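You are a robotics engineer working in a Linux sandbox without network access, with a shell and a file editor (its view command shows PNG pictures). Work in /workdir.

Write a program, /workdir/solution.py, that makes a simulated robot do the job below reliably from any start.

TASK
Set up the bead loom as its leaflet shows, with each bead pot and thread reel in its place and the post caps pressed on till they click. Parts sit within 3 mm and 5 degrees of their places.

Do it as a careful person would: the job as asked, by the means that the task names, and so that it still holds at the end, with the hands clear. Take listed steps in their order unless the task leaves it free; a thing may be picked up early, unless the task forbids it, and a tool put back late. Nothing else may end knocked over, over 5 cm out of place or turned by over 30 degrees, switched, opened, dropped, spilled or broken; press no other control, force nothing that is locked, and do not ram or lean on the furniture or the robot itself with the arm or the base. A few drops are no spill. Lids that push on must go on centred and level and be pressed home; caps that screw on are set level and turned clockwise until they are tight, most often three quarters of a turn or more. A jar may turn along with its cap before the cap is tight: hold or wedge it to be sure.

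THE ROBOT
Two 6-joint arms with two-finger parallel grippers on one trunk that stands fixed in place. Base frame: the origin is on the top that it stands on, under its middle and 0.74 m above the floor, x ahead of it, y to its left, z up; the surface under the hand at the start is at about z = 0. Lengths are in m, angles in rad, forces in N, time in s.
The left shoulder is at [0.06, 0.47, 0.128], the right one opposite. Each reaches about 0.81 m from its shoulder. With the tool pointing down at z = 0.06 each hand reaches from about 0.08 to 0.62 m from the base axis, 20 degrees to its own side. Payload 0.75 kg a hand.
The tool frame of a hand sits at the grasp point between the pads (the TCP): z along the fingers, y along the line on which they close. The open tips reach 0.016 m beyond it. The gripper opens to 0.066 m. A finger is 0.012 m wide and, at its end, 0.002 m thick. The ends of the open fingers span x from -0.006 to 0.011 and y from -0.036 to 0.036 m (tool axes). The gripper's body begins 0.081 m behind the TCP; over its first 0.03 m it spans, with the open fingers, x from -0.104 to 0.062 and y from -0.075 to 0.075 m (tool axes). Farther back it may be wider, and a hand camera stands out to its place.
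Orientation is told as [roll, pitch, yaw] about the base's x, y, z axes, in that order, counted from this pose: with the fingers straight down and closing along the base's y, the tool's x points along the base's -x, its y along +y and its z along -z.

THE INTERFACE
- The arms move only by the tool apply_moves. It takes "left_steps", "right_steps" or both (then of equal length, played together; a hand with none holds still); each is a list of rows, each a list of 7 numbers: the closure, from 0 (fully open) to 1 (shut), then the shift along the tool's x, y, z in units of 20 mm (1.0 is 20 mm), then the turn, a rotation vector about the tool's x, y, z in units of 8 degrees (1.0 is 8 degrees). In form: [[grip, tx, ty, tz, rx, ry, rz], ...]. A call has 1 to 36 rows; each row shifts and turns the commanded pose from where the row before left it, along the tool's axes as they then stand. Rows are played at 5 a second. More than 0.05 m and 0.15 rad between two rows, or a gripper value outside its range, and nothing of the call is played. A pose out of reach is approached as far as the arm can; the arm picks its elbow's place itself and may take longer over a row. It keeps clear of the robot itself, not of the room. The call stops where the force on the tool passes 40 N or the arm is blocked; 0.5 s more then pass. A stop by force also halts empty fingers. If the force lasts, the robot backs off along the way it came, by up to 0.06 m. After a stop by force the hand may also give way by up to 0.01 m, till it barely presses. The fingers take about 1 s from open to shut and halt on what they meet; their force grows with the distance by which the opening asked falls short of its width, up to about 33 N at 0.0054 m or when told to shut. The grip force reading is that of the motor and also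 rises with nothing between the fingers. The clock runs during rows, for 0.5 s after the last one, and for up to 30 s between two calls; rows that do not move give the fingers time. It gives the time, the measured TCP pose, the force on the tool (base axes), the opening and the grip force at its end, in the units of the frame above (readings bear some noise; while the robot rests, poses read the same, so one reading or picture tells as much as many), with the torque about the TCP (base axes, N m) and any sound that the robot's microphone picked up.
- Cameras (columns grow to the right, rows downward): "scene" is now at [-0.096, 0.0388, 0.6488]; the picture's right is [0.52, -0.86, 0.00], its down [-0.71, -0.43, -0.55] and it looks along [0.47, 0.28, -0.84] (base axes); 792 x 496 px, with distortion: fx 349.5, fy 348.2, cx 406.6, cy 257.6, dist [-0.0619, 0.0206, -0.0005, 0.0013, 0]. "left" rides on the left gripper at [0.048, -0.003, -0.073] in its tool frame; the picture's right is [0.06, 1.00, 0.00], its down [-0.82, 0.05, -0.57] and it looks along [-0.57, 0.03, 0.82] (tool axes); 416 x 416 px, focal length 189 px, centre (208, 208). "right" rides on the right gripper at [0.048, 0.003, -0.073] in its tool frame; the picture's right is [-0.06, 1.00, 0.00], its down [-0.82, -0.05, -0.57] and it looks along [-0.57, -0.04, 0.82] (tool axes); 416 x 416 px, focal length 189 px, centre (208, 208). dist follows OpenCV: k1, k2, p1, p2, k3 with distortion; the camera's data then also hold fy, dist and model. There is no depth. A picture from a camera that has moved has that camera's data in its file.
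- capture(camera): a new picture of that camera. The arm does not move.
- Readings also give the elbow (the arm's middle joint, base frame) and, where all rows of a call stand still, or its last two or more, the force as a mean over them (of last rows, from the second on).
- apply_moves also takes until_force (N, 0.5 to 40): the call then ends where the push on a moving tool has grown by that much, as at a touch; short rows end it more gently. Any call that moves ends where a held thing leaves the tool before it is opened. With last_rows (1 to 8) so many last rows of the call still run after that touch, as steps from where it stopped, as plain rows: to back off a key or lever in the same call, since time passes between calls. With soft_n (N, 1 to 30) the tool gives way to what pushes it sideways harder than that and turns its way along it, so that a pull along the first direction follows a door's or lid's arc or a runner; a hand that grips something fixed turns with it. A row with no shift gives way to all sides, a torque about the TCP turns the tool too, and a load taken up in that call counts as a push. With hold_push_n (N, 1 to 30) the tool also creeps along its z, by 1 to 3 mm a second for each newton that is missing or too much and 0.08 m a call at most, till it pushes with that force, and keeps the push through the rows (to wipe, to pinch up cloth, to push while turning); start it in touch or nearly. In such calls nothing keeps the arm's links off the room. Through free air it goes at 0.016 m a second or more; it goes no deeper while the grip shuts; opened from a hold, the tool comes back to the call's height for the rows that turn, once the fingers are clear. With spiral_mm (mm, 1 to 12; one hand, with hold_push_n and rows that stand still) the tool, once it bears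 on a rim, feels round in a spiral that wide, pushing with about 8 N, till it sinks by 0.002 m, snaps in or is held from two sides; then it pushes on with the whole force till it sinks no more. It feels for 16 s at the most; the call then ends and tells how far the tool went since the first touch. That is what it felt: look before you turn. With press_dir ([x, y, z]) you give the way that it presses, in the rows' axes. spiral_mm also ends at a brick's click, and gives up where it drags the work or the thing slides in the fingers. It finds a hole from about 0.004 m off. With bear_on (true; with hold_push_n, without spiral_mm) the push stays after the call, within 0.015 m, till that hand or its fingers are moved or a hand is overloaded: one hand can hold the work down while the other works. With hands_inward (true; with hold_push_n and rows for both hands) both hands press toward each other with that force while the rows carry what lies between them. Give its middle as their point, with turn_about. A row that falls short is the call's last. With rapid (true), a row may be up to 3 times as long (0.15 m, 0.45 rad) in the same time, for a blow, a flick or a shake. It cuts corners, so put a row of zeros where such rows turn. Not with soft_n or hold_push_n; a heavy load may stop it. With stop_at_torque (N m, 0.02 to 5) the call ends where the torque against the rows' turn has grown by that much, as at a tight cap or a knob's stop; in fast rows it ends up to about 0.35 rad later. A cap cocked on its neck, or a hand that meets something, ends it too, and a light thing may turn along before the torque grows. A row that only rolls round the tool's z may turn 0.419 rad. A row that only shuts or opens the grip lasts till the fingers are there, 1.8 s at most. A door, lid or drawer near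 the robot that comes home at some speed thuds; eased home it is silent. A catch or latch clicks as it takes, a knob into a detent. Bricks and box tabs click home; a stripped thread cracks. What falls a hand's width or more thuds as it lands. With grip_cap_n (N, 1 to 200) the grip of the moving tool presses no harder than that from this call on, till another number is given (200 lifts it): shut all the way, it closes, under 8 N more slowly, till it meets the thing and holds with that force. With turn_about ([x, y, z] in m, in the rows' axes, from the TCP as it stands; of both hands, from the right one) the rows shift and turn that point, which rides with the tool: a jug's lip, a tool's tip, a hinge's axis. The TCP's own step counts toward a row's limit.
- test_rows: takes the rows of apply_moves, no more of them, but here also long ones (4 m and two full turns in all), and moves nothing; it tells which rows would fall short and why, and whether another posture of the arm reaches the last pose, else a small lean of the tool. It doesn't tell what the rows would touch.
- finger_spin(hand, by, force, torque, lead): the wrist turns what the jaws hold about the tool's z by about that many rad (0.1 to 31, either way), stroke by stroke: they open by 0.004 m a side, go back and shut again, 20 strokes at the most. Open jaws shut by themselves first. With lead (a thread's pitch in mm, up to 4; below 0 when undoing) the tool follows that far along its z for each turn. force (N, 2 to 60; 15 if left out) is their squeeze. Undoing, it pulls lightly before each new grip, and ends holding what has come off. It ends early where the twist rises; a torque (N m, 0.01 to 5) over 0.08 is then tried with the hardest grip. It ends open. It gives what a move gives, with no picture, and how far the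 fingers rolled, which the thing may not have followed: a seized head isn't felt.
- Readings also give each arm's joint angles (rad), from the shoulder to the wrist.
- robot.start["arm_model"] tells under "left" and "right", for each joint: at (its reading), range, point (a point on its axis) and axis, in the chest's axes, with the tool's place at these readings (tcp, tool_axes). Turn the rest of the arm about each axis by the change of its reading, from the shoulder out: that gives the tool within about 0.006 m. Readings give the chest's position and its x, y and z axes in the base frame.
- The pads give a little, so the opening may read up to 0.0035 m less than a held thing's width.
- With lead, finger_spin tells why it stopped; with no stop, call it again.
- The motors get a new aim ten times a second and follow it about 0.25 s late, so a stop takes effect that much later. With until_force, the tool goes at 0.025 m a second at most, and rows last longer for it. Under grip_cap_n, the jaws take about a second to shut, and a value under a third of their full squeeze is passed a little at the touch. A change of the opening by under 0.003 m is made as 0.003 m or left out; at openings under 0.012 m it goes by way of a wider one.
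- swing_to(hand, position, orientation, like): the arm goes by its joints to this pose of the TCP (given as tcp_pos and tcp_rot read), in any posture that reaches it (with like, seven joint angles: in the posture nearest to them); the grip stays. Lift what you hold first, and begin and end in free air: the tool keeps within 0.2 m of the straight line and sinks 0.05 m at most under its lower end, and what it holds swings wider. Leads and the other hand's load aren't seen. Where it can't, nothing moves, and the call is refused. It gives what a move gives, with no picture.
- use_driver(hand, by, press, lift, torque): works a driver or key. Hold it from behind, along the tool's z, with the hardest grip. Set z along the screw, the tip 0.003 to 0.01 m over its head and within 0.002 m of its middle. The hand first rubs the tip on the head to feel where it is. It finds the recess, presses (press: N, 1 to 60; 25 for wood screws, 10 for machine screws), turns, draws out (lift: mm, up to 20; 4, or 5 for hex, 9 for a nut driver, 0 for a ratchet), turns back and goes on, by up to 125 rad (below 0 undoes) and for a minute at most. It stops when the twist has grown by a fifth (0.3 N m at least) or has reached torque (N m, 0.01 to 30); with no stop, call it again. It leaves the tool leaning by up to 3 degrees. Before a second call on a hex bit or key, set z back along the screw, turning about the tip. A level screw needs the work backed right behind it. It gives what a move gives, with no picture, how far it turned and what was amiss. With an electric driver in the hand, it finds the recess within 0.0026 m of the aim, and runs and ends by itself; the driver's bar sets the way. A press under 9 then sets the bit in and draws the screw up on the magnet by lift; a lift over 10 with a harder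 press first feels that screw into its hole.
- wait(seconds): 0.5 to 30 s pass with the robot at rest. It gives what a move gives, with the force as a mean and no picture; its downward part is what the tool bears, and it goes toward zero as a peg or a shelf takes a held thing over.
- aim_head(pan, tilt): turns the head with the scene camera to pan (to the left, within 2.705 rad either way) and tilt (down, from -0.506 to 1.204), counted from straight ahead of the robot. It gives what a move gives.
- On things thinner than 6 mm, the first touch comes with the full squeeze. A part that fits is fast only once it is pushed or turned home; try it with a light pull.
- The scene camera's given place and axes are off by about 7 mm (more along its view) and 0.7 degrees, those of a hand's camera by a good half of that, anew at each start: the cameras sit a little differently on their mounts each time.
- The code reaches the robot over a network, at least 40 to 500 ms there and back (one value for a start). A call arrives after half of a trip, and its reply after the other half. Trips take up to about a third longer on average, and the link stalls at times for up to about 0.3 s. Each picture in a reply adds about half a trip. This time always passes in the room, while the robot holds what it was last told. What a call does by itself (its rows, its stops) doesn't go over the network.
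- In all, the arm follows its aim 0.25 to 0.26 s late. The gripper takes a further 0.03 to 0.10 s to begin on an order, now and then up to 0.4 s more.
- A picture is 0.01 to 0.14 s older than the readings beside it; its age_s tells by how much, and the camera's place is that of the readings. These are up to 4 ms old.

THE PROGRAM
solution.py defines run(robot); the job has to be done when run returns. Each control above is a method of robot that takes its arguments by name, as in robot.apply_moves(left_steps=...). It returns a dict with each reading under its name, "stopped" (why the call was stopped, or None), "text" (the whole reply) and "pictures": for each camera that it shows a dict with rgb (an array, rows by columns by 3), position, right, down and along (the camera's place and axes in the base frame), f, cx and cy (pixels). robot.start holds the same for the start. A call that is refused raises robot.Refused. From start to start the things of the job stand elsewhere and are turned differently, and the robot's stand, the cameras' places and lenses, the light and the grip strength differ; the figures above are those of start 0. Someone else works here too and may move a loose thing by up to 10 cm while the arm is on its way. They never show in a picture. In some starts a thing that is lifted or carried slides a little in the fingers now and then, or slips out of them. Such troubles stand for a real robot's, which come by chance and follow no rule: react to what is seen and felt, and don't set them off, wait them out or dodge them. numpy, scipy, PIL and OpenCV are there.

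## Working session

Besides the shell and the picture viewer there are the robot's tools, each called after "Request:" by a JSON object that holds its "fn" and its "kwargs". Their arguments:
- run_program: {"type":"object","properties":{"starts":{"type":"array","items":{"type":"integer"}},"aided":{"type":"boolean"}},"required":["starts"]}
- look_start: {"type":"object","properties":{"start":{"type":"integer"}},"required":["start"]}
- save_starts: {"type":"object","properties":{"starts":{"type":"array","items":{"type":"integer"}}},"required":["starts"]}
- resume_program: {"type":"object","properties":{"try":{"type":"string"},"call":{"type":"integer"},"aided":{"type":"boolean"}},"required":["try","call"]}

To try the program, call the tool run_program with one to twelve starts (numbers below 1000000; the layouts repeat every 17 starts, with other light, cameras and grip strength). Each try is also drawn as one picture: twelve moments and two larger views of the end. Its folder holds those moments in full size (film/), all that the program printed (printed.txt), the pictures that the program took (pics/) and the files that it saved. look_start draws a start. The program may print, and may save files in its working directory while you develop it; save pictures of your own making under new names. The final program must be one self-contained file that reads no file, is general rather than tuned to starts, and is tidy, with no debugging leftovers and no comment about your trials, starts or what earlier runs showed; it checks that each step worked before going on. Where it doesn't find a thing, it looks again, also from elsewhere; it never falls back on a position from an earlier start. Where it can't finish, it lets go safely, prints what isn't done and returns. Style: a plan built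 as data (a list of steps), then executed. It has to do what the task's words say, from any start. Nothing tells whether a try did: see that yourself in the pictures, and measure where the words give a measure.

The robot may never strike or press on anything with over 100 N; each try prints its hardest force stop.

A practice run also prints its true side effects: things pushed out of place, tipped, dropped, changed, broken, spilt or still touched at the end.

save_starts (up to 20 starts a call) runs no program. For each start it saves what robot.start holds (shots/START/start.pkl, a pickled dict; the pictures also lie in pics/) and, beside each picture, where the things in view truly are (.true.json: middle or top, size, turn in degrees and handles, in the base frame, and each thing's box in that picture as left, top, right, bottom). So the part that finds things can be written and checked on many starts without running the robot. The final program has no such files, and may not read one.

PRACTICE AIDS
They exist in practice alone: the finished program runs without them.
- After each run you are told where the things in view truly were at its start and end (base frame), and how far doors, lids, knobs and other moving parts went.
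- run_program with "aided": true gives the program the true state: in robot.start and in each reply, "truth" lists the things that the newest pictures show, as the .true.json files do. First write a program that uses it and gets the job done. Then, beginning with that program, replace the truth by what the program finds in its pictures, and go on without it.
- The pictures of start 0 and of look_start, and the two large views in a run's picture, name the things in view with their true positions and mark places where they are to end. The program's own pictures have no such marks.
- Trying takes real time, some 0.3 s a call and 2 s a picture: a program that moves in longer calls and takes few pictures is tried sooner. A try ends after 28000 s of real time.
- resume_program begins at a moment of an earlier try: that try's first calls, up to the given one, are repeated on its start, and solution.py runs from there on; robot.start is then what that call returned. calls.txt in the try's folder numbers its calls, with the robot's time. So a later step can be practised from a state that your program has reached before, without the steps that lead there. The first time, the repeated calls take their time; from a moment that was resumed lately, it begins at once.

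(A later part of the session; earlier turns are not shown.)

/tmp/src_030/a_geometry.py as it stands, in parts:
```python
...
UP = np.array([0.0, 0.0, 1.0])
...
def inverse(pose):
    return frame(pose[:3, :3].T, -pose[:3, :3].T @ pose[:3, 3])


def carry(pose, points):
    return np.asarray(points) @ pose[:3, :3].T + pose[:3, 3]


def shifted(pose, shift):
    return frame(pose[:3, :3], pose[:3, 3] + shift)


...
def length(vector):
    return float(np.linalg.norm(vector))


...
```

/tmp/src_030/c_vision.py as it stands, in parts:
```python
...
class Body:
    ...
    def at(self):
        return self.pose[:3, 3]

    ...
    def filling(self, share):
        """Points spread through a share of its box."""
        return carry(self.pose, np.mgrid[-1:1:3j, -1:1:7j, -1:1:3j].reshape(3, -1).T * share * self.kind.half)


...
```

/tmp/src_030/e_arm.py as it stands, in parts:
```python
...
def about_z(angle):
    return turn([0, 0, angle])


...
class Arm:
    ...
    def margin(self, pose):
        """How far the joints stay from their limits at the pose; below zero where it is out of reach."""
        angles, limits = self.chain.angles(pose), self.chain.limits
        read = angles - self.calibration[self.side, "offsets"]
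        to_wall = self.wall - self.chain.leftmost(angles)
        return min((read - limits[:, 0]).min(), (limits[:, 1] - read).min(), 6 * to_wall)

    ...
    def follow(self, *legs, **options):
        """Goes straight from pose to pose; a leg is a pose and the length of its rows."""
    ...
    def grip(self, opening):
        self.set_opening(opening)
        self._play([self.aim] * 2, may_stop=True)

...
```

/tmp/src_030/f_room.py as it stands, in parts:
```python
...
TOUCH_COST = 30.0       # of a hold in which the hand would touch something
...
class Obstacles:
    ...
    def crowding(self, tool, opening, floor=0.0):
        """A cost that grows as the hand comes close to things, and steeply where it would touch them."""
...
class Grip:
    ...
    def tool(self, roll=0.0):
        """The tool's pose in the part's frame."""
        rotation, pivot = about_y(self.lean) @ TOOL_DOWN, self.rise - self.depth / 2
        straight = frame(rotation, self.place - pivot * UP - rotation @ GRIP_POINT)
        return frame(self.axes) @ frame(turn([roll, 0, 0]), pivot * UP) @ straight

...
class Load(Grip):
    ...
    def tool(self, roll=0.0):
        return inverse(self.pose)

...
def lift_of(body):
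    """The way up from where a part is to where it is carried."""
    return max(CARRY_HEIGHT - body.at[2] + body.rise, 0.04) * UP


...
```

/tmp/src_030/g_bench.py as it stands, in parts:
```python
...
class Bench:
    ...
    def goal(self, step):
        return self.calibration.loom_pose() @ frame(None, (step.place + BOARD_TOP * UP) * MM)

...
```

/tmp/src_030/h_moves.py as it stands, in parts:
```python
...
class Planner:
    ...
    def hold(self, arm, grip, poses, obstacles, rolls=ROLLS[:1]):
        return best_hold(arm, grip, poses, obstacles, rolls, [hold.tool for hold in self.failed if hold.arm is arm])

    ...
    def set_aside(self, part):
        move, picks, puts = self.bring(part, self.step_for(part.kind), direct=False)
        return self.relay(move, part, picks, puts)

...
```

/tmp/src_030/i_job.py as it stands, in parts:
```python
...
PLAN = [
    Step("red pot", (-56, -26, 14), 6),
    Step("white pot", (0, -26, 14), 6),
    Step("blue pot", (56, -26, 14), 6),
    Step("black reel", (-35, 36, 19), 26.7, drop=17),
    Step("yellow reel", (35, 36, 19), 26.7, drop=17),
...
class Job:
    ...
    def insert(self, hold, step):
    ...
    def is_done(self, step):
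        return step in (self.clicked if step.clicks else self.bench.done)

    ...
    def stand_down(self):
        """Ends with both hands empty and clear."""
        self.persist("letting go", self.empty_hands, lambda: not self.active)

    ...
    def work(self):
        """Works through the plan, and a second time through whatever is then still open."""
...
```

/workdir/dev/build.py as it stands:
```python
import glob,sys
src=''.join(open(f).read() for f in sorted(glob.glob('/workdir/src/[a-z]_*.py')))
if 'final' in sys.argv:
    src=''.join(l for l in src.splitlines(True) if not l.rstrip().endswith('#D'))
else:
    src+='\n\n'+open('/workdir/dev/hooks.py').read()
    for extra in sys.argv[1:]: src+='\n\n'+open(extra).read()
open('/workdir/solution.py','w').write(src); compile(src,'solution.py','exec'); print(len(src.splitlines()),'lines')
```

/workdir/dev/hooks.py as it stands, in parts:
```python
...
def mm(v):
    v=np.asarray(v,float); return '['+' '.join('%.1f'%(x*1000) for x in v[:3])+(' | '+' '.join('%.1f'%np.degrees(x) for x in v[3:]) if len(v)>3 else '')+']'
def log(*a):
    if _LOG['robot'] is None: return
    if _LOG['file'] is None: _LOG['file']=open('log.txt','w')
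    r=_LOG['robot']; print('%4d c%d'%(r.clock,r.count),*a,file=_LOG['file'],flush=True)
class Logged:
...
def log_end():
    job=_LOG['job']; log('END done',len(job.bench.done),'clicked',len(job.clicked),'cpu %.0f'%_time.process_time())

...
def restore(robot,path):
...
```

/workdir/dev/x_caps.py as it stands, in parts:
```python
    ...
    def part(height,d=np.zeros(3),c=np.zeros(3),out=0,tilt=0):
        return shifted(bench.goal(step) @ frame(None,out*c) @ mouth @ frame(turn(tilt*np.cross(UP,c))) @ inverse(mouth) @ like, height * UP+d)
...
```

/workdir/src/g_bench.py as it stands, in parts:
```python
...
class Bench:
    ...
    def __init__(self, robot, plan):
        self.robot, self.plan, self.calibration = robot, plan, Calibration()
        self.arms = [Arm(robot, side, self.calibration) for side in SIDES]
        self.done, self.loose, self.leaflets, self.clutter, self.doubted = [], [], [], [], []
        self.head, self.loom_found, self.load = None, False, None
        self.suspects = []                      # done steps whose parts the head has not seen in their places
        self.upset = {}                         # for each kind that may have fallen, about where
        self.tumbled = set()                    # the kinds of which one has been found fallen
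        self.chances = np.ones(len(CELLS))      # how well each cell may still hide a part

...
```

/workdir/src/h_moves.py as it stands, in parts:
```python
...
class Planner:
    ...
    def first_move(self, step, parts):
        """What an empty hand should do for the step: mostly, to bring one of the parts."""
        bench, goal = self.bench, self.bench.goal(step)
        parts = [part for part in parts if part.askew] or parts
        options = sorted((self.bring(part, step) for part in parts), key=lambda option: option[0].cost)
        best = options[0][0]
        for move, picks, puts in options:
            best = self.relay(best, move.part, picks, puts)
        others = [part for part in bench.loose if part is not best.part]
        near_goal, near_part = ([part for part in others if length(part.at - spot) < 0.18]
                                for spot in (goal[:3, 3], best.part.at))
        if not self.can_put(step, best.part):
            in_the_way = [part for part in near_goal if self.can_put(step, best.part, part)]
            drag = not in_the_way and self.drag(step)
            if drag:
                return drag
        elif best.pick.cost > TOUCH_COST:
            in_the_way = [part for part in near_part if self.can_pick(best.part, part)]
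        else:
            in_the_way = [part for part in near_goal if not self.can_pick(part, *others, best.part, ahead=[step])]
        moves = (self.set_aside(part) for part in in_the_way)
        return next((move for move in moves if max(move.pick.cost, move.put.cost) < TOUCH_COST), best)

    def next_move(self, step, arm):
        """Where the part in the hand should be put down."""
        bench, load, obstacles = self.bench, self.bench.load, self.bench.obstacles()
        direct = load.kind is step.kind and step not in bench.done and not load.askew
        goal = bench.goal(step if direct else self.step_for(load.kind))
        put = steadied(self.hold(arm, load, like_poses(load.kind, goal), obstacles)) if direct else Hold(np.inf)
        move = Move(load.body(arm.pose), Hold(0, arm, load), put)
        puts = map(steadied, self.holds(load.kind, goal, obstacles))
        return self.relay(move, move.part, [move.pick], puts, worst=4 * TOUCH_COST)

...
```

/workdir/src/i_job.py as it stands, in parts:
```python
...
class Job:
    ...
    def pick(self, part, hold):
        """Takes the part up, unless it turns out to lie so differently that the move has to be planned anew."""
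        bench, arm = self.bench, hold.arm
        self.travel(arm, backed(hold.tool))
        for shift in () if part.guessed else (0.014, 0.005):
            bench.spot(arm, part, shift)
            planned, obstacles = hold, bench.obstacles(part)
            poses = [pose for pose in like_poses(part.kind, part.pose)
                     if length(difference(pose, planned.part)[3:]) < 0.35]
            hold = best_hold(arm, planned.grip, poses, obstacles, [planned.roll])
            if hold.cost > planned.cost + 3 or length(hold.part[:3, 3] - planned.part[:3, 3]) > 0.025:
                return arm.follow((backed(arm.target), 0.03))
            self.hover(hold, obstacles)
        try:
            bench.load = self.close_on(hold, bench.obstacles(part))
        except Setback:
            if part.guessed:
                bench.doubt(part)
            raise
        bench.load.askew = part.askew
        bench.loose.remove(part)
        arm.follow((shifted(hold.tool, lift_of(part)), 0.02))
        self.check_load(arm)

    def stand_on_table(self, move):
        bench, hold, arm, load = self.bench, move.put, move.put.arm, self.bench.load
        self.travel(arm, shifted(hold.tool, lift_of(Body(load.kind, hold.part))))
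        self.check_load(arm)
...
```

```bash
cd /workdir; cat > /tmp/q1.py <<'E'
import sys; sys.path.insert(0,'/workdir/dev')
exec(open('/workdir/dev/load.py').read())
d=pickle.load(open('/workdir/runs/030_start111/v/116_spot.pkl','rb'))
L=[p for n,p in d['others'] if n=='loom'][0] if any(n=='loom' for n,p in d['others']) else None
print([n for n,p in d['others']])
L=d['others'][0][1]
for n,p in d['bodies']:
    q=inverse(L)@p; print(n, mm(q[:3,3]), q[:3,1].round(3), mm(carry(q,np.array([0,0.075,0]))), mm(carry(q,np.array([0,-0.075,0]))))
E
python3 /tmp/q1.py; cat src/e_arm.py
```

```text
['loom', 'red pot', 'white pot', 'blue pot', 'black reel', 'yellow reel', 'comb', 'comb', 'post', 'post', 'post', 'post', 'roller', 'cap', 'cap', 'cap', 'cap']
roller [-86.2 77.6 -0.0] [-1.   -0.01  0.  ] [-161.2 77.1 -0.0] [-11.2 78.0 -0.0]


# ---------------------------------------------------------------- the robot

SIDES = ("left", "right")
TOOL_DOWN = np.diag([-1.0, 1.0, -1.0])
WIDEST = 0.066
NEAREST_WALL = 0.58     # the y that the room's left wall is taken to have until it has been seen
BIAS_STEP = np.array([0.003, 0.003, 0.004, 0.01, 0.01, 0.01])
ROW_SHIFT, ROW_TURN, ROWS_A_CALL = 0.02, np.radians(8), 36


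class Setback(Exception):
    """Something did not go as planned; the step may be tried again."""


def about_y(angle):
    return turn([0, angle, 0])


def about_z(angle):
    return turn([0, 0, angle])


class Chain:
    """An arm's kinematics. Its angles: waist, upper arm from upright, elbow, forearm roll, wrist pitch, tool roll."""
    WAIST_INWARD, WAIST_OUTWARD = 1.3, 0.6

    def __init__(self, start, side):
        model = start["arm_model"][side]
        points = np.array([*model["point"], model["tcp"]])[[1, 3, 5, 7]]
        self.shoulder = points[0] + start["chest position"]
        self.upper, self.fore, self.hand = np.linalg.norm(np.diff(points, axis=0), axis=1)
        waist = sorted(np.sign(self.shoulder[1]) * np.array([-self.WAIST_INWARD, self.WAIST_OUTWARD]))
        self.limits = np.array([waist, (-1.2, 1.33), (0.42, 2.75), (-1.4, 1.4), (0.25, 2.1), (-2.93, 2.93)])

    def angles(self, pose):
        x, y, z = pose[:3, 3] - self.hand * pose[:3, 2] - self.shoulder
        cosine = (x * x + y * y + z * z - self.upper ** 2 - self.fore ** 2) / (2 * self.upper * self.fore)
        waist, bend = math.atan2(y, x), math.acos(max(-1.0, min(1.0, cosine)))
        bulge = math.atan2(self.fore * math.sin(bend), self.upper + self.fore * math.cos(bend))
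        upper = math.atan2(math.hypot(x, y), z) - bulge
        wrist = (about_z(waist) @ about_y(upper + bend)).T @ pose[:3, :3]
        return np.array([waist, upper, bend, math.atan2(wrist[1, 2], wrist[0, 2]),
                         math.acos(max(-1.0, min(1.0, wrist[2, 2]))), math.atan2(wrist[2, 1], -wrist[2, 0])])

    def joints(self, angles):
        """The places of the shoulder, the elbow and the wrist, and the tool's pose."""
        waist, upper, bend, roll, pitch, spin = angles
        forearm = about_z(waist) @ about_y(upper + bend)
        elbow = self.shoulder + self.upper * (about_z(waist) @ about_y(upper))[:, 2]
        wrist = elbow + self.fore * forearm[:, 2]
        tool = forearm @ about_z(roll) @ about_y(pitch) @ about_z(spin)
        return self.shoulder, elbow, wrist, frame(tool, wrist + self.hand * tool[:, 2])

    def pose(self, angles):
        return self.joints(angles)[3]

    def leftmost(self, angles):
        """The greatest y that the wrist or the upper arm comes to; the latter trails the line to the elbow."""
        waist, upper, bend = angles[:3]
        corner = (self.upper * math.sin(upper - 0.2) * math.sin(waist)
                  + 0.068 * math.cos(waist) + 0.015 * abs(math.sin(waist)))
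        wrist = (self.upper * math.sin(upper) + self.fore * math.sin(upper + bend)) * math.sin(waist) + 0.05
        return self.shoulder[1] + max(corner, wrist)


class Calibration:
    """A Kalman filter over what the readings leave unknown: joint offsets, flex, camera mounts and the loom's pose."""
    ARM = {"offsets": [0.023, 0.013, 0.013, 0.05, 0.027, 0.05], "mount": [0.004] * 3 + [0.005] * 3,
           "flex": [0.0007] * 3 + [0.003] * 3}

    def __init__(self):
        spreads = {(side, name): spread for side in SIDES for name, spread in self.ARM.items()}
        spreads.update(scene=[0.005, 0.005, 0.01, 0.009, 0.009, 0.009], loom=[0.02, 0.02, 0.05])
        ends = np.cumsum([len(spread) for spread in spreads.values()])
        self.slots = {name: slice(end - len(spread), end) for (name, spread), end in zip(spreads.items(), ends)}
        self.first = np.concatenate(list(spreads.values())) ** 2
        self.state, self.spread = np.zeros(len(self.first)), np.diag(self.first)

    def __getitem__(self, name):
        return self.state[self.slots[name]]

    @property
    def belief(self):
        return self.state.copy(), self.spread.copy()

    @belief.setter
    def belief(self, belief):
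        self.state, self.spread = (part.copy() for part in belief)

    def loom_pose(self):
        return LOOM.standing(*self["loom"])

    def fade(self, name, kept):
        """Keeps only a share of what is known of some unknowns."""
        slot = self.slots[name]
        self.spread[slot] *= kept
        self.spread[:, slot] *= kept
        self.spread[slot, slot] += np.diag(self.first[slot]) * (1 - kept ** 2)
        if name != "loom":
            self.state[slot] *= kept

    def loosen(self, name, spreads):
        """Allows for a change in some unknowns."""
        self.spread[self.slots[name], self.slots[name]] += np.diag(np.square(spreads))

    def learn(self, view, bodies, others, predict):
        """Takes a view in, and tells how much of the bodies' outline it bears out.

        `predict` gives the camera's pose and that of the first body, which carries the rest."""
        state, (camera, pose) = self.state, predict()
        slopes = []
        for step in np.eye(len(state)) * 1e-5:
            self.state = state + step
            slopes.append(np.r_[difference(predict()[0], camera), difference(predict()[1], pose)] / 1e-5)
        slope = np.array(slopes).T
        prior = slope @ self.spread @ slope.T + np.eye(12) * 1e-10
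        riders = [inverse(bodies[0].pose) @ body.pose for body in bodies]

        def model(values):
            return nudged(camera, values[:6]), [nudged(pose, values[6:]) @ rider for rider in riders]
        fit = locate(view, bodies, others, model, prior, trust=0.15)
        gain = self.spread @ slope.T @ np.linalg.inv(prior)
        spread = self.spread - gain @ (prior - fit.spread) @ gain.T
        self.belief = state + gain @ fit.values, (spread + spread.T) / 2
        return fit.support @ fit.seen / max(fit.seen.sum(), 100)


class Arm:
    """Moves one arm and looks through its camera, in true poses as far as the calibration knows them."""

    def __init__(self, robot, side, calibration):
        self.robot, self.side, self.calibration = robot, side, calibration
        self.chain, self.reply = Chain(robot.start, side), robot.start
        self.aim = self.wish = self.reading     # the pose as it is commanded, and as it is meant to be read
        self.aim_known = False
        self.heading, self.closure = np.zeros(6), 0.0
        self.told_mount = inverse(self.reading) @ View(robot.start["pictures"][side]).told_pose
        self.bias, self.sounds, self.wall = np.zeros(6), [], NEAREST_WALL

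    @property
    def reading(self):
        rotation = Rotation.from_euler("xyz", self.reply[self.side + "_tcp_rot"]).as_matrix()
        return frame(rotation @ TOOL_DOWN, self.reply[self.side + "_tcp_pos"])

    @property
    def width(self):
        return self.reply[self.side + "_width"]

    @property
    def pose(self):
        return self.true_of(self.reading)

    @property
    def target(self):
        return self.true_of(self.wish)

    @property
    def mount(self):
        return nudged(self.told_mount, self.calibration[self.side, "mount"])

    def true_of(self, reading):
        pose = self.chain.pose(self.chain.angles(reading) + self.calibration[self.side, "offsets"])
        return nudged(pose, self.calibration[self.side, "flex"])

    def reading_for(self, pose):
        angles = self.chain.angles(nudged(pose, -self.calibration[self.side, "flex"]))
        return self.chain.pose(angles - self.calibration[self.side, "offsets"])

    def margin(self, pose):
        """How far the joints stay from their limits at the pose; below zero where it is out of reach."""
        angles, limits = self.chain.angles(pose), self.chain.limits
        read = angles - self.calibration[self.side, "offsets"]
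        to_wall = self.wall - self.chain.leftmost(angles)
        return min((read - limits[:, 0]).min(), (limits[:, 1] - read).min(), 6 * to_wall)

    def _take(self, reply):
        self.reply = reply
        self.sounds += [str(reply["heard"])] if reply.get("heard") else []
        short = any("out of reach" in name for name in reply)
        if short or reply["stopped"]:
            self._lose_aim()
        return "out of reach" if short else reply["stopped"]

    def _lose_aim(self):
        self.aim, self.wish, self.aim_known = self.reading, self.reading, False

    def _play(self, aims, may_stop=False, **options):
        rows = []
        for aim in aims:
            start, step = self.aim, difference(aim, self.aim)
            count = int(np.ceil(max(length(step[:3]) / 0.048, length(step[3:]) / 0.145, 1e-6)))
            for number in range(count):
                after = nudged(start, step * (number + 1) / count)
                row, self.aim = inverse(self.aim) @ after, after
                numbers = (self.closure, *row[:3, 3] / ROW_SHIFT, *turn_vector(row[:3, :3]) / ROW_TURN)
                rows.append([float(number) for number in numbers])
            self.calibration.fade((self.side, "flex"), np.exp(-length(step[:3]) / 0.4 - length(step[3:]) / 2.8))
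        for first in range(0, len(rows), ROWS_A_CALL):
            steps = {self.side + "_steps": rows[first:first + ROWS_A_CALL]}
            trouble = self._take(self.robot.apply_moves(**steps, **options))
            if trouble and not may_stop:
                raise Setback(f"the {self.side} arm stopped: {trouble}")
            if trouble:
                return

    def _aim_for(self, wish):
        """The command that makes up for the shoulder's and the elbow's sag, which is greater when they lift."""
        angles = self.chain.angles(wish)
        self.heading, self.wish = np.clip(self.heading + (angles - self.chain.angles(self.wish)) / 0.003, -1, 1), wish
        lever, lifting = np.sin(angles[1]), (1 - self.heading) / 2
        shoulder, elbow = 0.002 + 0.007 * lever + (0.025 + 0.009 * lever) * lifting[1], 0.016 * lifting[2] - 0.003
        return self.chain.pose(angles - [0, shoulder, elbow, 0, 0, 0])

    def follow(self, *legs, **options):
        """Goes straight from pose to pose; a leg is a pose and the length of its rows."""
        aims = []
        for pose, pace in legs:
            start, step = self.wish, difference(self.reading_for(pose), self.wish)
            count = int(np.ceil(max(length(step[:3]) / pace, length(step[3:]) / 0.14, 1e-6)))
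            aims += [self._aim_for(nudged(start, step * (number + 1) / count)) for number in range(count)]
        self._play(aims, **options)

    def creep(self, *stages):
        """Goes slowly through the poses; after each, it aims off by as much as the joints have lagged."""
        for pose in stages:
            self.follow((nudged(pose, self.bias), 0.0035))
            log("  creep", mm(difference(self.pose, pose)), "bias", mm(self.bias))  #D
            if self.pose[2, 3] > pose[2, 3] + 0.007:
                raise Setback(f"the {self.side} hand has come down on something")
            self.bias = self.bias + 0.8 * np.clip(difference(pose, self.pose), -BIAS_STEP, BIAS_STEP)

    def press(self, newtons, way, rows=6, **options):
        """Pushes along `way` with a held force."""
        self._play([self.aim] * rows, may_stop=True, hold_push_n=newtons,
                   press_dir=[float(value) for value in self.pose[:3, :3].T @ way], **options)
        self._lose_aim()

    def touch(self, way, newtons):
        """Goes along `way` till the push has grown by so much, and gives way again."""
        shares = np.linspace(0, 1, 1 + int(np.ceil(length(way) / 0.002)))[1:]
        self._play([shifted(self.aim, way * share) for share in shares], may_stop=True, until_force=newtons)
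        self._lose_aim()

    def swing(self, reading):
        """Gives the arm an absolute command, which it goes to by its joints."""
        angles = Rotation.from_matrix(reading[:3, :3] @ TOOL_DOWN).as_euler("xyz")
        with contextlib.suppress(self.robot.Refused):
            reply = self.robot.swing_to(hand=self.side, position=reading[:3, 3].tolist(), orientation=angles.tolist(),
                                        like=list(self.reply[self.side + "_joint angles"]))
            self.aim, self.wish, self.aim_known = reading, reading, True
            self._take(reply)

    def anchor(self):
        """In free air, makes the command known again."""
        self.bias = np.zeros(6)
        if not self.aim_known:
            self._lose_aim()
            self.swing(self.reading)

    def set_opening(self, opening):
        """The opening that the next rows ask for."""
        self.closure = float(np.clip(1 - opening / WIDEST, 0, 1))

    def grip(self, opening):
        self.set_opening(opening)
        self._play([self.aim] * 2, may_stop=True)

    def look(self, picture=None):
        """A view from the hand, with the fingers masked, and a function that tells the tool's pose in it."""
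        view = View(picture or self.robot.capture(camera=self.side)["pictures"][self.side])
        reading = view.told_pose @ inverse(self.told_mount)
        view.pose = self.mount
        for side, finger in zip(BOTH, fingers(self.width)):
            root = (np.array([[29, 5.5, -48], [29, 65, -48], [29, 5.5, -64], [-26, 7, -54], [-26, 7, -72]]) * MM
                    + [0, self.width / 2, 0]) * [1, side, 1]
            mask = np.zeros_like(view.hidden)
            for corners in (np.vstack([finger.corners, root[3:]]), root):
                cv2.fillConvexPoly(mask, cv2.convexHull(np.int32(view.project(corners))), 1)
            view.hidden |= np.maximum.accumulate(mask[:, ::side], 1)[:, ::side]
        view.hidden = cv2.dilate(view.hidden, np.ones((5, 5), np.uint8))
        view.pose = self.true_of(reading) @ self.mount
        return view, lambda: self.true_of(reading)

    def learn_mount(self, picture):
        """Finds where the camera sits on the hand from the fingers' outline."""
        view, place = View(picture), upright(0, 0, 1)
        view.hidden[235:] = 1
        hand = Body(Kind("fingers", (0, 0, 0), fingers(self.width)), place)
        before = self.calibration.belief
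        if self.calibration.learn(view, [hand], [], lambda: (place @ self.mount, place)) < 0.4:
            self.calibration.belief = before
```

```bash
cd /workdir; grep -n "class Body" -A48 src/b_shapes.py; cat dev/ed.py; python3 dev/vm.py 3 520 030_start111:128,130,132,134,136,129
```

```text
def sub(path,old,new,count=1):
    path='/workdir/src/'+path if '/' not in path else path
    s=open(path).read(); assert old in s,(path,old); open(path,'w').write(s.replace(old,new,count))
def between(path,start,end,new):
    path='/workdir/src/'+path if '/' not in path else path
    s=open(path).read(); i=s.index(start); j=s.index(end,i) if end else len(s); open(path,'w').write(s[:i]+new+s[j:])
A,B,C,D,E,F,G,H,I='a_geometry.py b_shapes.py c_vision.py d_finder.py e_arm.py f_room.py g_bench.py h_moves.py i_job.py'.split()
```

View /workdir/tmp/a.png

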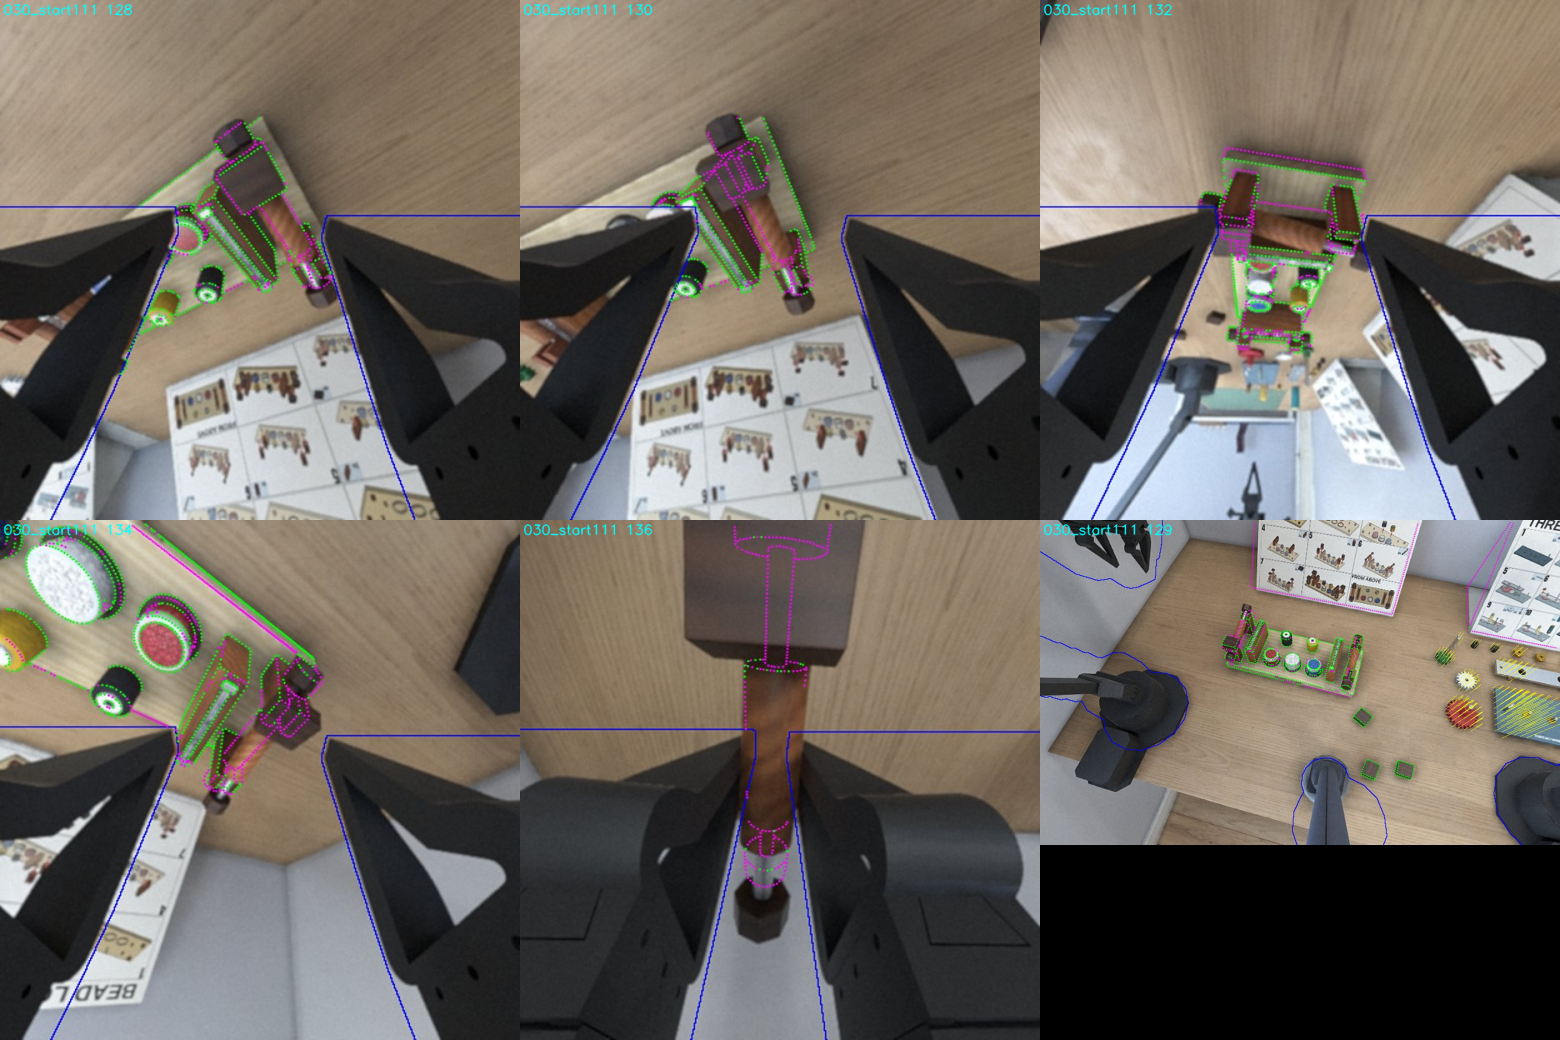

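```bash
cd /workdir; grep -n "class Body" -A52 src/*.py | cut -d- -f3- | head -70
```

```text
src/c_vision.py:78:class Body:
    kind: Kind
    pose: np.ndarray
    guessed: bool = False   # its pose is only roughly known

    @property
    def solids(self):
        return self.kind.solids

    @property
    def at(self):
        return self.pose[:3, 3]

    @property
    def rise(self):
        """How far it reaches above and below its middle."""
        return np.abs(self.pose[2, :3]) @ self.kind.half

    @property
    def askew(self):
        """Whether it does anything but stand upright on the table."""
        return lean_of(self.pose) > 0.1 or self.at[2] - self.rise > 0.01

    def filling(self, share):
        """Points spread through a share of its box."""
        return carry(self.pose, np.mgrid[-1:1:3j, -1:1:7j, -1:1:3j].reshape(3, -1).T * share * self.kind.half)


def cast_rays(view, rays, bodies):
    """For each ray: how far it goes, and the normal, the paint and the number of the body that it meets."""
    eye = view.pose[:3, 3]
    down = rays[:, 2] < -1e-3
    reach = np.where(down, -eye[2] / np.where(down, rays[:, 2], -1), 9.0) + 0.004
    normal = np.tile(UP, (len(rays), 1))
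    paint, owner = np.full(len(rays), PAINT_NAMES.index("table")), np.full(len(rays), -1)
    for number, body in enumerate(bodies):
        origin, local = carry(inverse(body.pose), eye), rays @ body.pose[:3, :3]
        for solid in body.solids:
            towards = solid.middle - origin
            near = np.flatnonzero(towards @ towards - (local @ towards) ** 2 < solid.radius ** 2)
            if len(near):
                distance, face = solid.cast(origin, local[near])
                first = distance < reach[near]
                near = near[first]
                reach[near], normal[near] = distance[first], face[first] @ body.pose[:3, :3].T
                paint[near], owner[near] = PAINT_NAMES.index(solid.paint), number
    return reach, normal, paint, owner


class Outline:
    """Points on the edges of some bodies that a view should show, with the step in tone to expect at each."""

    def __init__(self, view, bodies, others=(), spacing=3.0):
```

```bash
cd /workdir; cat > /tmp/e1.py <<'E'
import sys; sys.path.insert(0,'/workdir/dev'); from ed import *
sub(H,'''        parts = [part for part in parts if part.askew] or parts
        options''','''        on_top = [part for part in bench.loose
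                  if part.guessed and part.at[2] > goal[2, 3] + 0.01 and length(part.at - goal[:3, 3]) < 0.12]
        if on_top:
            return self.set_aside(max(on_top, key=lambda part: part.at[2]))
        parts = [part for part in parts if part.askew] or parts
        options''')
sub(H,'''    def next_move(self, step, arm):''','''    def way_out(self, part, hold):
        """The sideways shift, mostly none, that takes a held part from under whatever overhangs it."""
        obstacles, points, straight = self.bench.obstacles(part), part.filling(1), np.zeros(3)

        def is_clear(shift):
            rises = (points + shift + height * UP for height in np.arange(0.005, 0.09, 0.01))
            return hold.arm.margin(shifted(hold.tool, shift)) > 0 and min(map(min, map(obstacles.gaps, rises))) > 0.002

        def cost(shift):
            return obstacles.crowding(shifted(hold.tool, shift + 0.005 * UP), hold.grip.width) + 100 * length(shift)
        shifts = (reach * about_z(angle)[:, 0] for reach in (0.012, 0.024) for angle in np.arange(12) * np.pi / 6)
        if part.guessed or is_clear(straight):
            return straight
        return min(filter(is_clear, shifts), key=cost, default=straight)

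    def next_move(self, step, arm):''')
sub(I,'''        bench.loose.remove(part)
        arm.follow((shifted(hold.tool, lift_of(part)), 0.02))
''','''        bench.loose.remove(part)
        if hold.cost > TOUCH_COST:
            bench.suspects = [step for step in bench.done if length(bench.goal(step)[:3, 3] - part.at) < 0.13]
        start = shifted(hold.tool, self.planner.way_out(part, hold))
        if length(start[:3, 3] - hold.tool[:3, 3]): log("way out", mm(start[:3, 3] - hold.tool[:3, 3]))  #D
        arm.follow((shifted(start, 0.005 * UP), 0.008), (shifted(start, lift_of(part)), 0.02))
''')
sub(G,"self.suspects = []                      # done steps whose parts the head has not seen in their places","self.suspects = []                      # done steps whose parts may have left their places")
E
python3 /tmp/e1.py; ls runs/030_start111/cp | tr '\n' ' '
cat > dev/x_resume.py <<'E'
def run(robot):
    robot=Logged(robot); t=robot.start['clock']
    job=restore(robot,'/workdir/runs/030_start111/cp/%s.pkl'%('0494' if t<900 else '0577'))
    if t>900: job.bench.suspects=[PLAN[11]]
    job.plan=PLAN[:15]
    job.work(); job.stand_down()
    print([str(s) for s in job.plan if not job.is_done(s)]); log_end()
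E
python3 dev/build.py dev/x_resume.py; grep -n "" runs/030_start111/calls.txt | sed -n '492,497p;575,580p'
```

```text
0022.pkl 0033.pkl 0046.pkl 0058.pkl 0071.pkl 0083.pkl 0096.pkl 0109.pkl 0122.pkl 0133.pkl 0146.pkl 0158.pkl 0171.pkl 0192.pkl 0219.pkl 0235.pkl 0244.pkl 0255.pkl 0264.pkl 0277.pkl 0290.pkl 0301.pkl 0314.pkl 0325.pkl 0338.pkl 0341.pkl 0353.pkl 0362.pkl 0374.pkl 0387.pkl 0398.pkl 0407.pkl 0419.pkl 0433.pkl 0456.pkl 0471.pkl 0481.pkl 0494.pkl 0505.pkl 0514.pkl 0526.pkl 0539.pkl 0549.pkl 0562.pkl 0577.pkl 0583.pkl 0592.pkl 0601.pkl 0614.pkl 0620.pkl 0637.pkl 0664.pkl 0698.pkl 0727.pkl 0767.pkl 0793.pkl 0803.pkl 0812.pkl 0828.pkl 0859.pkl 0871.pkl 0880.pkl 0920.pkl 0933.pkl 0950.pkl 0986.pkl 1016.pkl 1048.pkl 1086.pkl 1115.pkl 2602 lines
492:492 863.6 s apply_moves
493:493 865.2 s apply_moves
494:494 865.3 s capture
495:495 875.9 s apply_moves
496:496 876.0 s capture
497:497 877.4 s apply_moves
575:575 993.8 s swing_to
576:576 996.0 s apply_moves
577:577 996.1 s capture
578:578 998.8 s apply_moves
579:579 999.0 s capture
580:580 1002.8 s apply_moves
```

Request:
{"fn": "resume_program", "kwargs": {"try": "030_start111", "call": 494}}

```text
start 111: the program ran to its end; ended at 1097 s after 141 calls; force stops 0; side effects: none; picture: runs/031_start111/film.png
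truly, at the start (base frame, m): loom base middle [0.286, 0.142, 0.024], turned -92.0 degrees; slotted post middle [0.073, 0.16, 0.032], turned -41.0 degrees; slotted post middle [0.136, 0.061, 0.032], turned -28.0 degrees; slotted post middle [0.324, 0.417, 0.032], turned -147.0 degrees; slotted post middle [0.186, 0.434, 0.032], turned 89.0 degrees; warp roller middle [0.394, 0.229, 0.012], turned 5.0 degrees; warp comb middle [0.431, 0.37, 0.03], turned -152.0 degrees; warp roller middle [0.392, 0.025, 0.012], turned 3.0 degrees; warp comb middle [0.382, 0.508, 0.03], turned -148.0 degrees; red bead pot middle [0.34, -0.1, 0.014], turned -58.0 degrees; white bead pot middle [0.371, -0.176, 0.014], turned 100.0 degrees; blue bead pot middle [0.459, -0.1, 0.014], turned -5.0 degrees; black thread reel middle [0.451, 0.016, 0.019], turned -62.0 degrees; yellow thread reel middle [0.456, 0.152, 0.019], turned -20.0 degrees; post cap middle [0.159, 0.179, 0.008], turned 63.0 degrees; post cap middle [0.049, -0.092, 0.008], turned 168.0 degrees
truly, at the end (base frame, m): loom base middle [0.287, 0.143, 0.024], turned -92.0 degrees; slotted post middle [0.236, -0.001, 0.051], turned 88.0 degrees; slotted post middle [0.337, 0.286, 0.051], turned -92.0 degrees; slotted post middle [0.245, 0.289, 0.051], turned 88.0 degrees; slotted post middle [0.329, -0.003, 0.051], turned -92.0 degrees; warp roller middle [0.282, -0.002, 0.061], turned -92.0 degrees; warp comb middle [0.29, 0.245, 0.049], turned -92.0 degrees; warp roller middle [0.292, 0.288, 0.061], turned -91.0 degrees; warp comb middle [0.284, 0.041, 0.049], turned 88.0 degrees; red bead pot middle [0.263, 0.199, 0.033], turned -42.0 degrees; white bead pot middle [0.261, 0.143, 0.033], turned -83.0 degrees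; blue bead pot middle [0.26, 0.088, 0.033], turned 65.0 degrees; black thread reel middle [0.324, 0.177, 0.038], turned -64.0 degrees; yellow thread reel middle [0.321, 0.107, 0.038], turned -13.0 degrees; post cap middle [0.245, 0.289, 0.083], turned 88.0 degrees; post cap middle [0.049, -0.092, 0.008], turned 168.0 degrees
[]
```

Request:
{"fn": "resume_program", "kwargs": {"try": "030_start111", "call": 577}}

```text
start 111: the program ran to its end; ended at 1888 s after 345 calls; force stops 1, the hardest at 40 N; side effects: none; picture: runs/032_start111/film.png
truly, at the start (base frame, m): loom base middle [0.286, 0.142, 0.024], turned -92.0 degrees; slotted post middle [0.073, 0.16, 0.032], turned -41.0 degrees; slotted post middle [0.136, 0.061, 0.032], turned -28.0 degrees; slotted post middle [0.324, 0.417, 0.032], turned -147.0 degrees; slotted post middle [0.186, 0.434, 0.032], turned 89.0 degrees; warp roller middle [0.394, 0.229, 0.012], turned 5.0 degrees; warp comb middle [0.431, 0.37, 0.03], turned -152.0 degrees; warp roller middle [0.392, 0.025, 0.012], turned 3.0 degrees; warp comb middle [0.382, 0.508, 0.03], turned -148.0 degrees; red bead pot middle [0.34, -0.1, 0.014], turned -58.0 degrees; white bead pot middle [0.371, -0.176, 0.014], turned 100.0 degrees; blue bead pot middle [0.459, -0.1, 0.014], turned -5.0 degrees; black thread reel middle [0.451, 0.016, 0.019], turned -62.0 degrees; yellow thread reel middle [0.456, 0.152, 0.019], turned -20.0 degrees; post cap middle [0.159, 0.179, 0.008], turned 63.0 degrees; post cap middle [0.049, -0.092, 0.008], turned 168.0 degrees
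truly, at the end (base frame, m): loom base middle [0.287, 0.143, 0.024], turned -92.0 degrees; slotted post middle [0.236, -0.001, 0.051], turned 88.0 degrees; slotted post middle [0.337, 0.286, 0.051], turned -91.0 degrees; slotted post middle [0.243, 0.289, 0.052], turned 88.0 degrees; slotted post middle [0.329, -0.004, 0.051], turned -92.0 degrees; warp roller middle [0.281, -0.002, 0.061], turned -92.0 degrees; warp comb middle [0.29, 0.245, 0.049], turned -92.0 degrees; warp roller middle [0.287, 0.288, 0.079], turned -95.0 degrees; warp comb middle [0.284, 0.041, 0.049], turned 88.0 degrees; red bead pot middle [0.262, 0.199, 0.033], turned -42.0 degrees; white bead pot middle [0.261, 0.143, 0.033], turned -83.0 degrees; blue bead pot middle [0.26, 0.088, 0.033], turned 65.0 degrees; black thread reel middle [0.324, 0.177, 0.038], turned -64.0 degrees; yellow thread reel middle [0.321, 0.107, 0.038], turned -13.0 degrees; post cap middle [0.438, 0.475, 0.008], turned -180.0 degrees; post cap middle [0.049, -0.092, 0.008], turned 168.0 degrees
['roller at -145, 0 mm', 'cap at -145, -46 mm', 'cap at -145, 46 mm']
```

```bash
cd /workdir; grep -v creep runs/031_start111/log.txt | cut -c1-200 | head -24; echo; grep -v creep runs/032_start111/log.txt | cut -c1-200 | head -90
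```

```text
   0 c494 == roller at 145, 0 mm   RELAY to [440.0 475.0 11.5] left from [369.2 227.5 11.5] width 7 place [46.0 0.0 1.0] tilt 26>0 lean 0 roll 0.00 cost 38.7 1.5 3.4 cpu 8
 876 c496 001_spot merit 0.54 support 0.63 moved [-0.5 -0.7 -0.4 | 0.0 -0.0 -0.1] 
 879 c499 002_spot merit 0.39 support 0.50 moved [-0.1 -0.6 0.2 | 0.0 0.0 0.1] 
 887 c504 gripped width 6.5 off [-0.7 0.2 -0.1 | 0.1 0.2 -0.0]
 887 c504 way out [12.0 0.0 0.0]
 889 c505 -- put RELAY at [440.0 475.0 11.5] cost 1.5
 899 c507 held first 0.85 best 0.85 change [0.7 -0.2 -0.7 | 0.0 0.2 -0.1]
 899 c507 003_held  
 907 c512 stood [-0.4 0.2 -1.6 | 0.1 0.1 0.2]
 914 c517 004_loom seen 0.6378741329566545 [np.float64(0.64), np.float64(0.62), np.float64(0.57)] 
 914 c517 005_check comb at -102, 0 mm support 0.81 off [0.0 -0.1 -0.5 | -0.5 0.1 0.2] 
 914 c517 006_check post at -145, 46 mm support 0.65 off [-0.2 0.5 -0.3 | -0.3 -0.2 -0.0] 
 914 c517 007_check roller at -145, 0 mm support 0.71 off [1.1 -0.0 -0.4 | 0.1 0.7 0.2] 
 917 c519 008_loom seen 0.6661401610639305 [np.float64(0.67)] 
 917 c519 009_check red pot at -56, -26 mm support 0.74 off [-0.0 -0.5 0.3 | 0.1 0.0 0.0] 
 917 c519 010_check black reel at -35, 36 mm support 0.83 off [-0.1 -0.1 -0.1 | -0.2 -0.2 0.0] 
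 917 c519 == roller at 145, 0 mm   final left from [439.6 475.0 11.5] width 20 place [0.0 0.0 -1.6] tilt 0>0 lean 0 roll 0.00 cost 0.0 0.9 0.0 cpu 16
 920 c521 011_spot merit 0.84 support 0.92 moved [-0.1 3.2 -3.3 | -0.0 0.0 -0.0] 
 923 c524 012_spot merit 0.74 support 0.82 moved [0.5 -0.4 -1.0 | -0.0 0.0 0.1] 
 930 c529 gripped width 19.4 off [-0.7 -0.8 -1.8 | -0.1 -0.0 -0.0]
 932 c530 -- put final cost 1.0
 937 c532 held first 0.51 best 0.61 change [-0.2 -0.3 -2.1 | -0.0 0.5 -0.2]
 937 c532 013_loom seen 0.6901325157425564 [np.float64(0.69)] ; 
 941 c536 held first 0.55 best 0.55 change [-0.0 -0.0 -0.2 | -0.0 0.1 -0.0]

 998 c579 001_loom seen 0.5693760297253126 [np.float64(0.57), np.float64(0.54), np.float64(0.5)] 
 998 c579 002_check roller at -145, 0 mm support 0.29 off [-0.1 0.9 25.6 | -0.0 -0.4 -1.4] 
1002 c581 003_loom seen 0.5493746024506685 [np.float64(0.55), np.float64(0.54), np.float64(0.49)] 
1002 c581 004_check roller at -145, 0 mm support 0.16 off [-0.0 -0.2 0.1 | 0.0 0.2 0.3] 
1009 c583 005_loom seen 0.7116741427984022 [np.float64(0.71)] 
1009 c583 006_check roller at -145, 0 mm support 0.24 off [0.5 -0.1 0.2 | -0.0 0.2 0.0] 
1009 c583 == roller at -145, 0 mm cap ASKEW RELAY to [440.0 475.0 8.0] left from [245.5 289.8 87.0] width 34 place [0.0 0.0 2.5] tilt 0>0 lean 0 roll 0.00 cost 0.2 0.1 3.0 cpu 2
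1018 c588 gripped width 33.1 off [0.0 0.5 -0.9 | 0.1 0.1 0.0]
1020 c589 -- put RELAY at [440.0 475.0 8.0] cost 0.1
1025 c591 held first 0.13 best 0.94 change [-4.8 -0.1 -5.2 | -0.0 0.1 0.0]
1025 c591 007_held  
1034 c596 stood [-0.8 -0.1 -2.6 | 0.3 0.4 -0.1]
1037 c598 == roller at -145, 0 mm  ASKEW RELAY to [165.0 175.0 11.5] left from [291.3 288.0 64.7] width 20 place [0.0 0.0 -1.6] tilt 9>0 lean 0 roll 0.00 cost 0.3 0.5 3.5 cpu 4
1054 c607 gripped width 16.2 off [-0.2 -0.3 -0.5 | 0.1 0.4 -0.0]
1054 c607 SETBACK the fingers have not closed on the roller as they should
1059 c611 008_survey missing ['roller'] leaflets 2 merits cap:0.94 cap:0.89 cap:0.88 cap:0.80 cpu 6
1062 c613 009_survey missing ['roller'] leaflets 2 merits cap:0.94 cap:0.89 cap:0.88 cap:0.80 cpu 8
1065 c615 010_survey missing ['roller'] leaflets 2 merits cap:0.94 cap:0.89 cap:0.88 cap:0.80 cpu 9
1070 c619 011_survey missing ['roller'] leaflets 2 merits cap:0.94 cap:0.89 cap:0.88 cap:0.80 cpu 11
1075 c621 012_survey missing ['roller'] leaflets 2 merits cap:0.94 cap:0.89 cap:0.88 cap:0.80 cpu 14
1081 c623 013_survey missing ['roller'] leaflets 2 merits cap:0.94 cap:0.89 cap:0.88 cap:0.80 cpu 17
1090 c625 014_survey missing ['roller'] leaflets 2 merits cap:0.94 cap:0.89 cap:0.88 cap:0.80 cpu 20
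1098 c627 015_survey missing ['roller'] leaflets 2 merits cap:0.94 cap:0.89 cap:0.88 cap:0.80 cpu 23
1109 c630 016_survey missing ['roller'] leaflets 2 merits cap:0.94 cap:0.89 cap:0.88 cap:0.80 cpu 26
1116 c632 017_survey missing ['roller'] leaflets 2 merits cap:0.94 cap:0.89 cap:0.88 cap:0.80 cpu 29
1116 c632 018_fallen merit 0.34 support 0.53 evidence 2 tilt 0 at [253.7 496.3 11.5] 
1122 c634 019_survey missing ['roller'] leaflets 2 merits cap:0.94 cap:0.89 cap:0.88 cap:0.80 cpu 33
1122 c634 020_fallen merit 0.32 support 0.50 evidence 3 tilt 0 at [261.6 403.1 11.5] 
1122 c634 SETBACK no roller is in sight
1133 c638 021_survey missing ['roller'] leaflets 2 merits cap:0.93 cap:0.88 cap:0.87 cap:0.79 cpu 38
1137 c640 022_survey missing ['roller'] leaflets 2 merits cap:0.93 cap:0.88 cap:0.87 cap:0.79 cpu 39
1140 c642 023_survey missing ['roller'] leaflets 2 merits cap:0.93 cap:0.88 cap:0.87 cap:0.79 cpu 41
1146 c646 024_survey missing ['roller'] leaflets 2 merits cap:0.93 cap:0.88 cap:0.87 cap:0.79 cpu 44
1152 c648 025_survey missing ['roller'] leaflets 2 merits cap:0.93 cap:0.88 cap:0.87 cap:0.79 cpu 48
1158 c650 026_survey missing ['roller'] leaflets 2 merits cap:0.93 cap:0.88 cap:0.87 cap:0.79 cpu 51
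1164 c652 027_survey missing ['roller'] leaflets 2 merits cap:0.93 cap:0.88 cap:0.87 cap:0.79 cpu 55
1170 c654 028_survey missing ['roller'] leaflets 2 merits cap:0.93 cap:0.88 cap:0.87 cap:0.79 cpu 59
1183 c657 029_survey missing ['roller'] leaflets 2 merits cap:0.93 cap:0.88 cap:0.87 cap:0.79 cpu 63
1183 c657 030_fallen merit 0.30 support 0.58 evidence 3 tilt 0 at [252.8 318.0 33.5] 
1190 c659 031_survey missing ['roller'] leaflets 2 merits cap:0.93 cap:0.88 cap:0.87 cap:0.79 cpu 66
1197 c661 032_survey missing ['roller'] leaflets 2 merits cap:0.93 cap:0.88 cap:0.87 cap:0.79 cpu 68
1197 c661 SETBACK no roller is in sight
1204 c665 033_survey missing ['roller'] leaflets 2 merits cap:0.93 cap:0.89 cap:0.87 cap:0.79 cpu 72
1208 c667 034_survey missing ['roller'] leaflets 2 merits cap:0.93 cap:0.89 cap:0.87 cap:0.79 cpu 74
1211 c669 035_survey missing ['roller'] leaflets 2 merits cap:0.93 cap:0.89 cap:0.87 cap:0.79 cpu 75
1217 c673 036_survey missing ['roller'] leaflets 2 merits cap:0.93 cap:0.89 cap:0.87 cap:0.79 cpu 78
1224 c675 037_survey missing ['roller'] leaflets 2 merits cap:0.93 cap:0.89 cap:0.87 cap:0.79 cpu 81
1229 c677 038_survey missing ['roller'] leaflets 2 merits cap:0.93 cap:0.89 cap:0.87 cap:0.79 cpu 84
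1229 c677 039_fallen merit 0.31 support 0.47 evidence 1 tilt 0 at [325.8 269.9 33.6] 
1235 c679 040_survey missing ['roller'] leaflets 2 merits cap:0.93 cap:0.89 cap:0.87 cap:0.79 cpu 87
1247 c682 041_survey missing ['roller'] leaflets 2 merits cap:0.93 cap:0.89 cap:0.87 cap:0.79 cpu 91
1247 c682 042_fallen merit 0.31 support 0.50 evidence 3 tilt 1 at [239.9 414.3 11.3] 
1255 c684 043_survey missing ['roller'] leaflets 2 merits cap:0.93 cap:0.89 cap:0.87 cap:0.79 cpu 94
1261 c686 044_survey missing ['roller'] leaflets 2 merits cap:0.93 cap:0.89 cap:0.87 cap:0.79 cpu 97
1266 c688 045_survey missing ['roller'] leaflets 2 merits cap:0.93 cap:0.89 cap:0.87 cap:0.79 cpu 99
1266 c688 SETBACK no roller is in sight
1276 c692 046_survey missing ['roller'] leaflets 2 merits cap:0.92 cap:0.90 cap:0.86 cap:0.80 cpu 103
1280 c694 047_survey missing ['roller'] leaflets 2 merits cap:0.92 cap:0.90 cap:0.86 cap:0.80 cpu 104
1283 c696 048_survey missing ['roller'] leaflets 2 merits cap:0.92 cap:0.90 cap:0.86 cap:0.80 cpu 105
1288 c700 049_survey missing ['roller'] leaflets 2 merits cap:0.92 cap:0.90 cap:0.86 cap:0.80 cpu 108
1295 c702 050_survey missing ['roller'] leaflets 2 merits cap:0.92 cap:0.90 cap:0.86 cap:0.80 cpu 111
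1300 c704 051_survey missing ['roller'] leaflets 2 merits cap:0.92 cap:0.90 cap:0.86 cap:0.80 cpu 114
1305 c706 052_survey missing ['roller'] leaflets 2 merits cap:0.92 cap:0.90 cap:0.86 cap:0.80 cpu 117
1313 c709 053_survey missing ['roller'] leaflets 2 merits cap:0.92 cap:0.90 cap:0.86 cap:0.80 cpu 120
1313 c709 054_fallen merit 0.32 support 0.50 evidence 3 tilt 0 at [221.7 417.8 11.6] 
1320 c711 055_survey missing ['roller'] leaflets 2 merits cap:0.92 cap:0.90 cap:0.86 cap:0.80 cpu 122
1320 c711 056_fallen merit 0.37 support 0.60 evidence 4 tilt 0 at [260.7 509.0 11.3] 
1326 c713 057_survey missing ['roller'] leaflets 2 merits cap:0.92 cap:0.90 cap:0.86 cap:0.80 cpu 125
1333 c715 058_survey missing ['roller'] leaflets 2 merits cap:0.92 cap:0.90 cap:0.86 cap:0.80 cpu 128
1333 c715 SETBACK no roller is in sight
1341 c719 059_survey missing ['roller'] leaflets 2 merits cap:0.94 cap:0.89 cap:0.88 cap:0.77 cpu 132
1345 c721 060_survey missing ['roller'] leaflets 2 merits cap:0.94 cap:0.89 cap:0.88 cap:0.77 cpu 133
1349 c723 061_survey missing ['roller'] leaflets 2 merits cap:0.94 cap:0.89 cap:0.88 cap:0.77 cpu 135
1354 c727 062_survey missing ['roller'] leaflets 2 merits cap:0.94 cap:0.89 cap:0.88 cap:0.77 cpu 137
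1360 c729 063_survey missing ['roller'] leaflets 2 merits cap:0.94 cap:0.89 cap:0.88 cap:0.77 cpu 140
1366 c731 064_survey missing ['roller'] leaflets 2 merits cap:0.94 cap:0.89 cap:0.88 cap:0.77 cpu 144
1372 c733 065_survey missing ['roller'] leaflets 2 merits cap:0.94 cap:0.89 cap:0.88 cap:0.77 cpu 147
1380 c735 066_survey missing ['roller'] leaflets 2 merits cap:0.94 cap:0.89 cap:0.88 cap:0.77 cpu 149
1391 c738 067_survey missing ['roller'] leaflets 2 merits cap:0.94 cap:0.89 cap:0.88 cap:0.77 cpu 153
1391 c738 068_fallen merit 0.31 support 0.50 evidence 1 tilt 0 at [324.8 642.2 11.3] 
1401 c740 069_survey missing ['roller'] leaflets 2 merits cap:0.94 cap:0.89 cap:0.88 cap:0.77 cpu 157
1407 c742 070_survey missing ['roller'] leaflets 2 merits cap:0.94 cap:0.89 cap:0.88 cap:0.77 cpu 160
1407 c742 SETBACK no roller is in sight
1417 c746 071_loom seen 0.5997469871368063 [np.float64(0.6), np.float64(0.58), np.float64(0.53)] 
1417 c746 072_check comb at -102, 0 mm support 0.72 off [0.4 -0.2 -0.2 | -0.5 0.1 -0.2] 
1417 c746 073_check post at -145, -46 mm support 0.29 off [-0.2 -0.3 -0.1 | -0.3 -0.0 -0.1] 
1417 c746 074_check post at -145, 46 mm support 0.52 off [-0.3 -0.1 -0.3 | -0.1 -0.1 -0.1] 
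1421 c748 075_loom seen 0.6142674931955745 [np.float64(0.61), np.float64(0.59), np.float64(0.55)] 
1421 c748 076_check post at -145, -46 mm support 0.57 off [-0.4 -0.1 0.0 | -0.5 -0.2 0.1] 
1426 c750 077_loom seen 0.7294828435639712 [np.float64(0.73)] 
```

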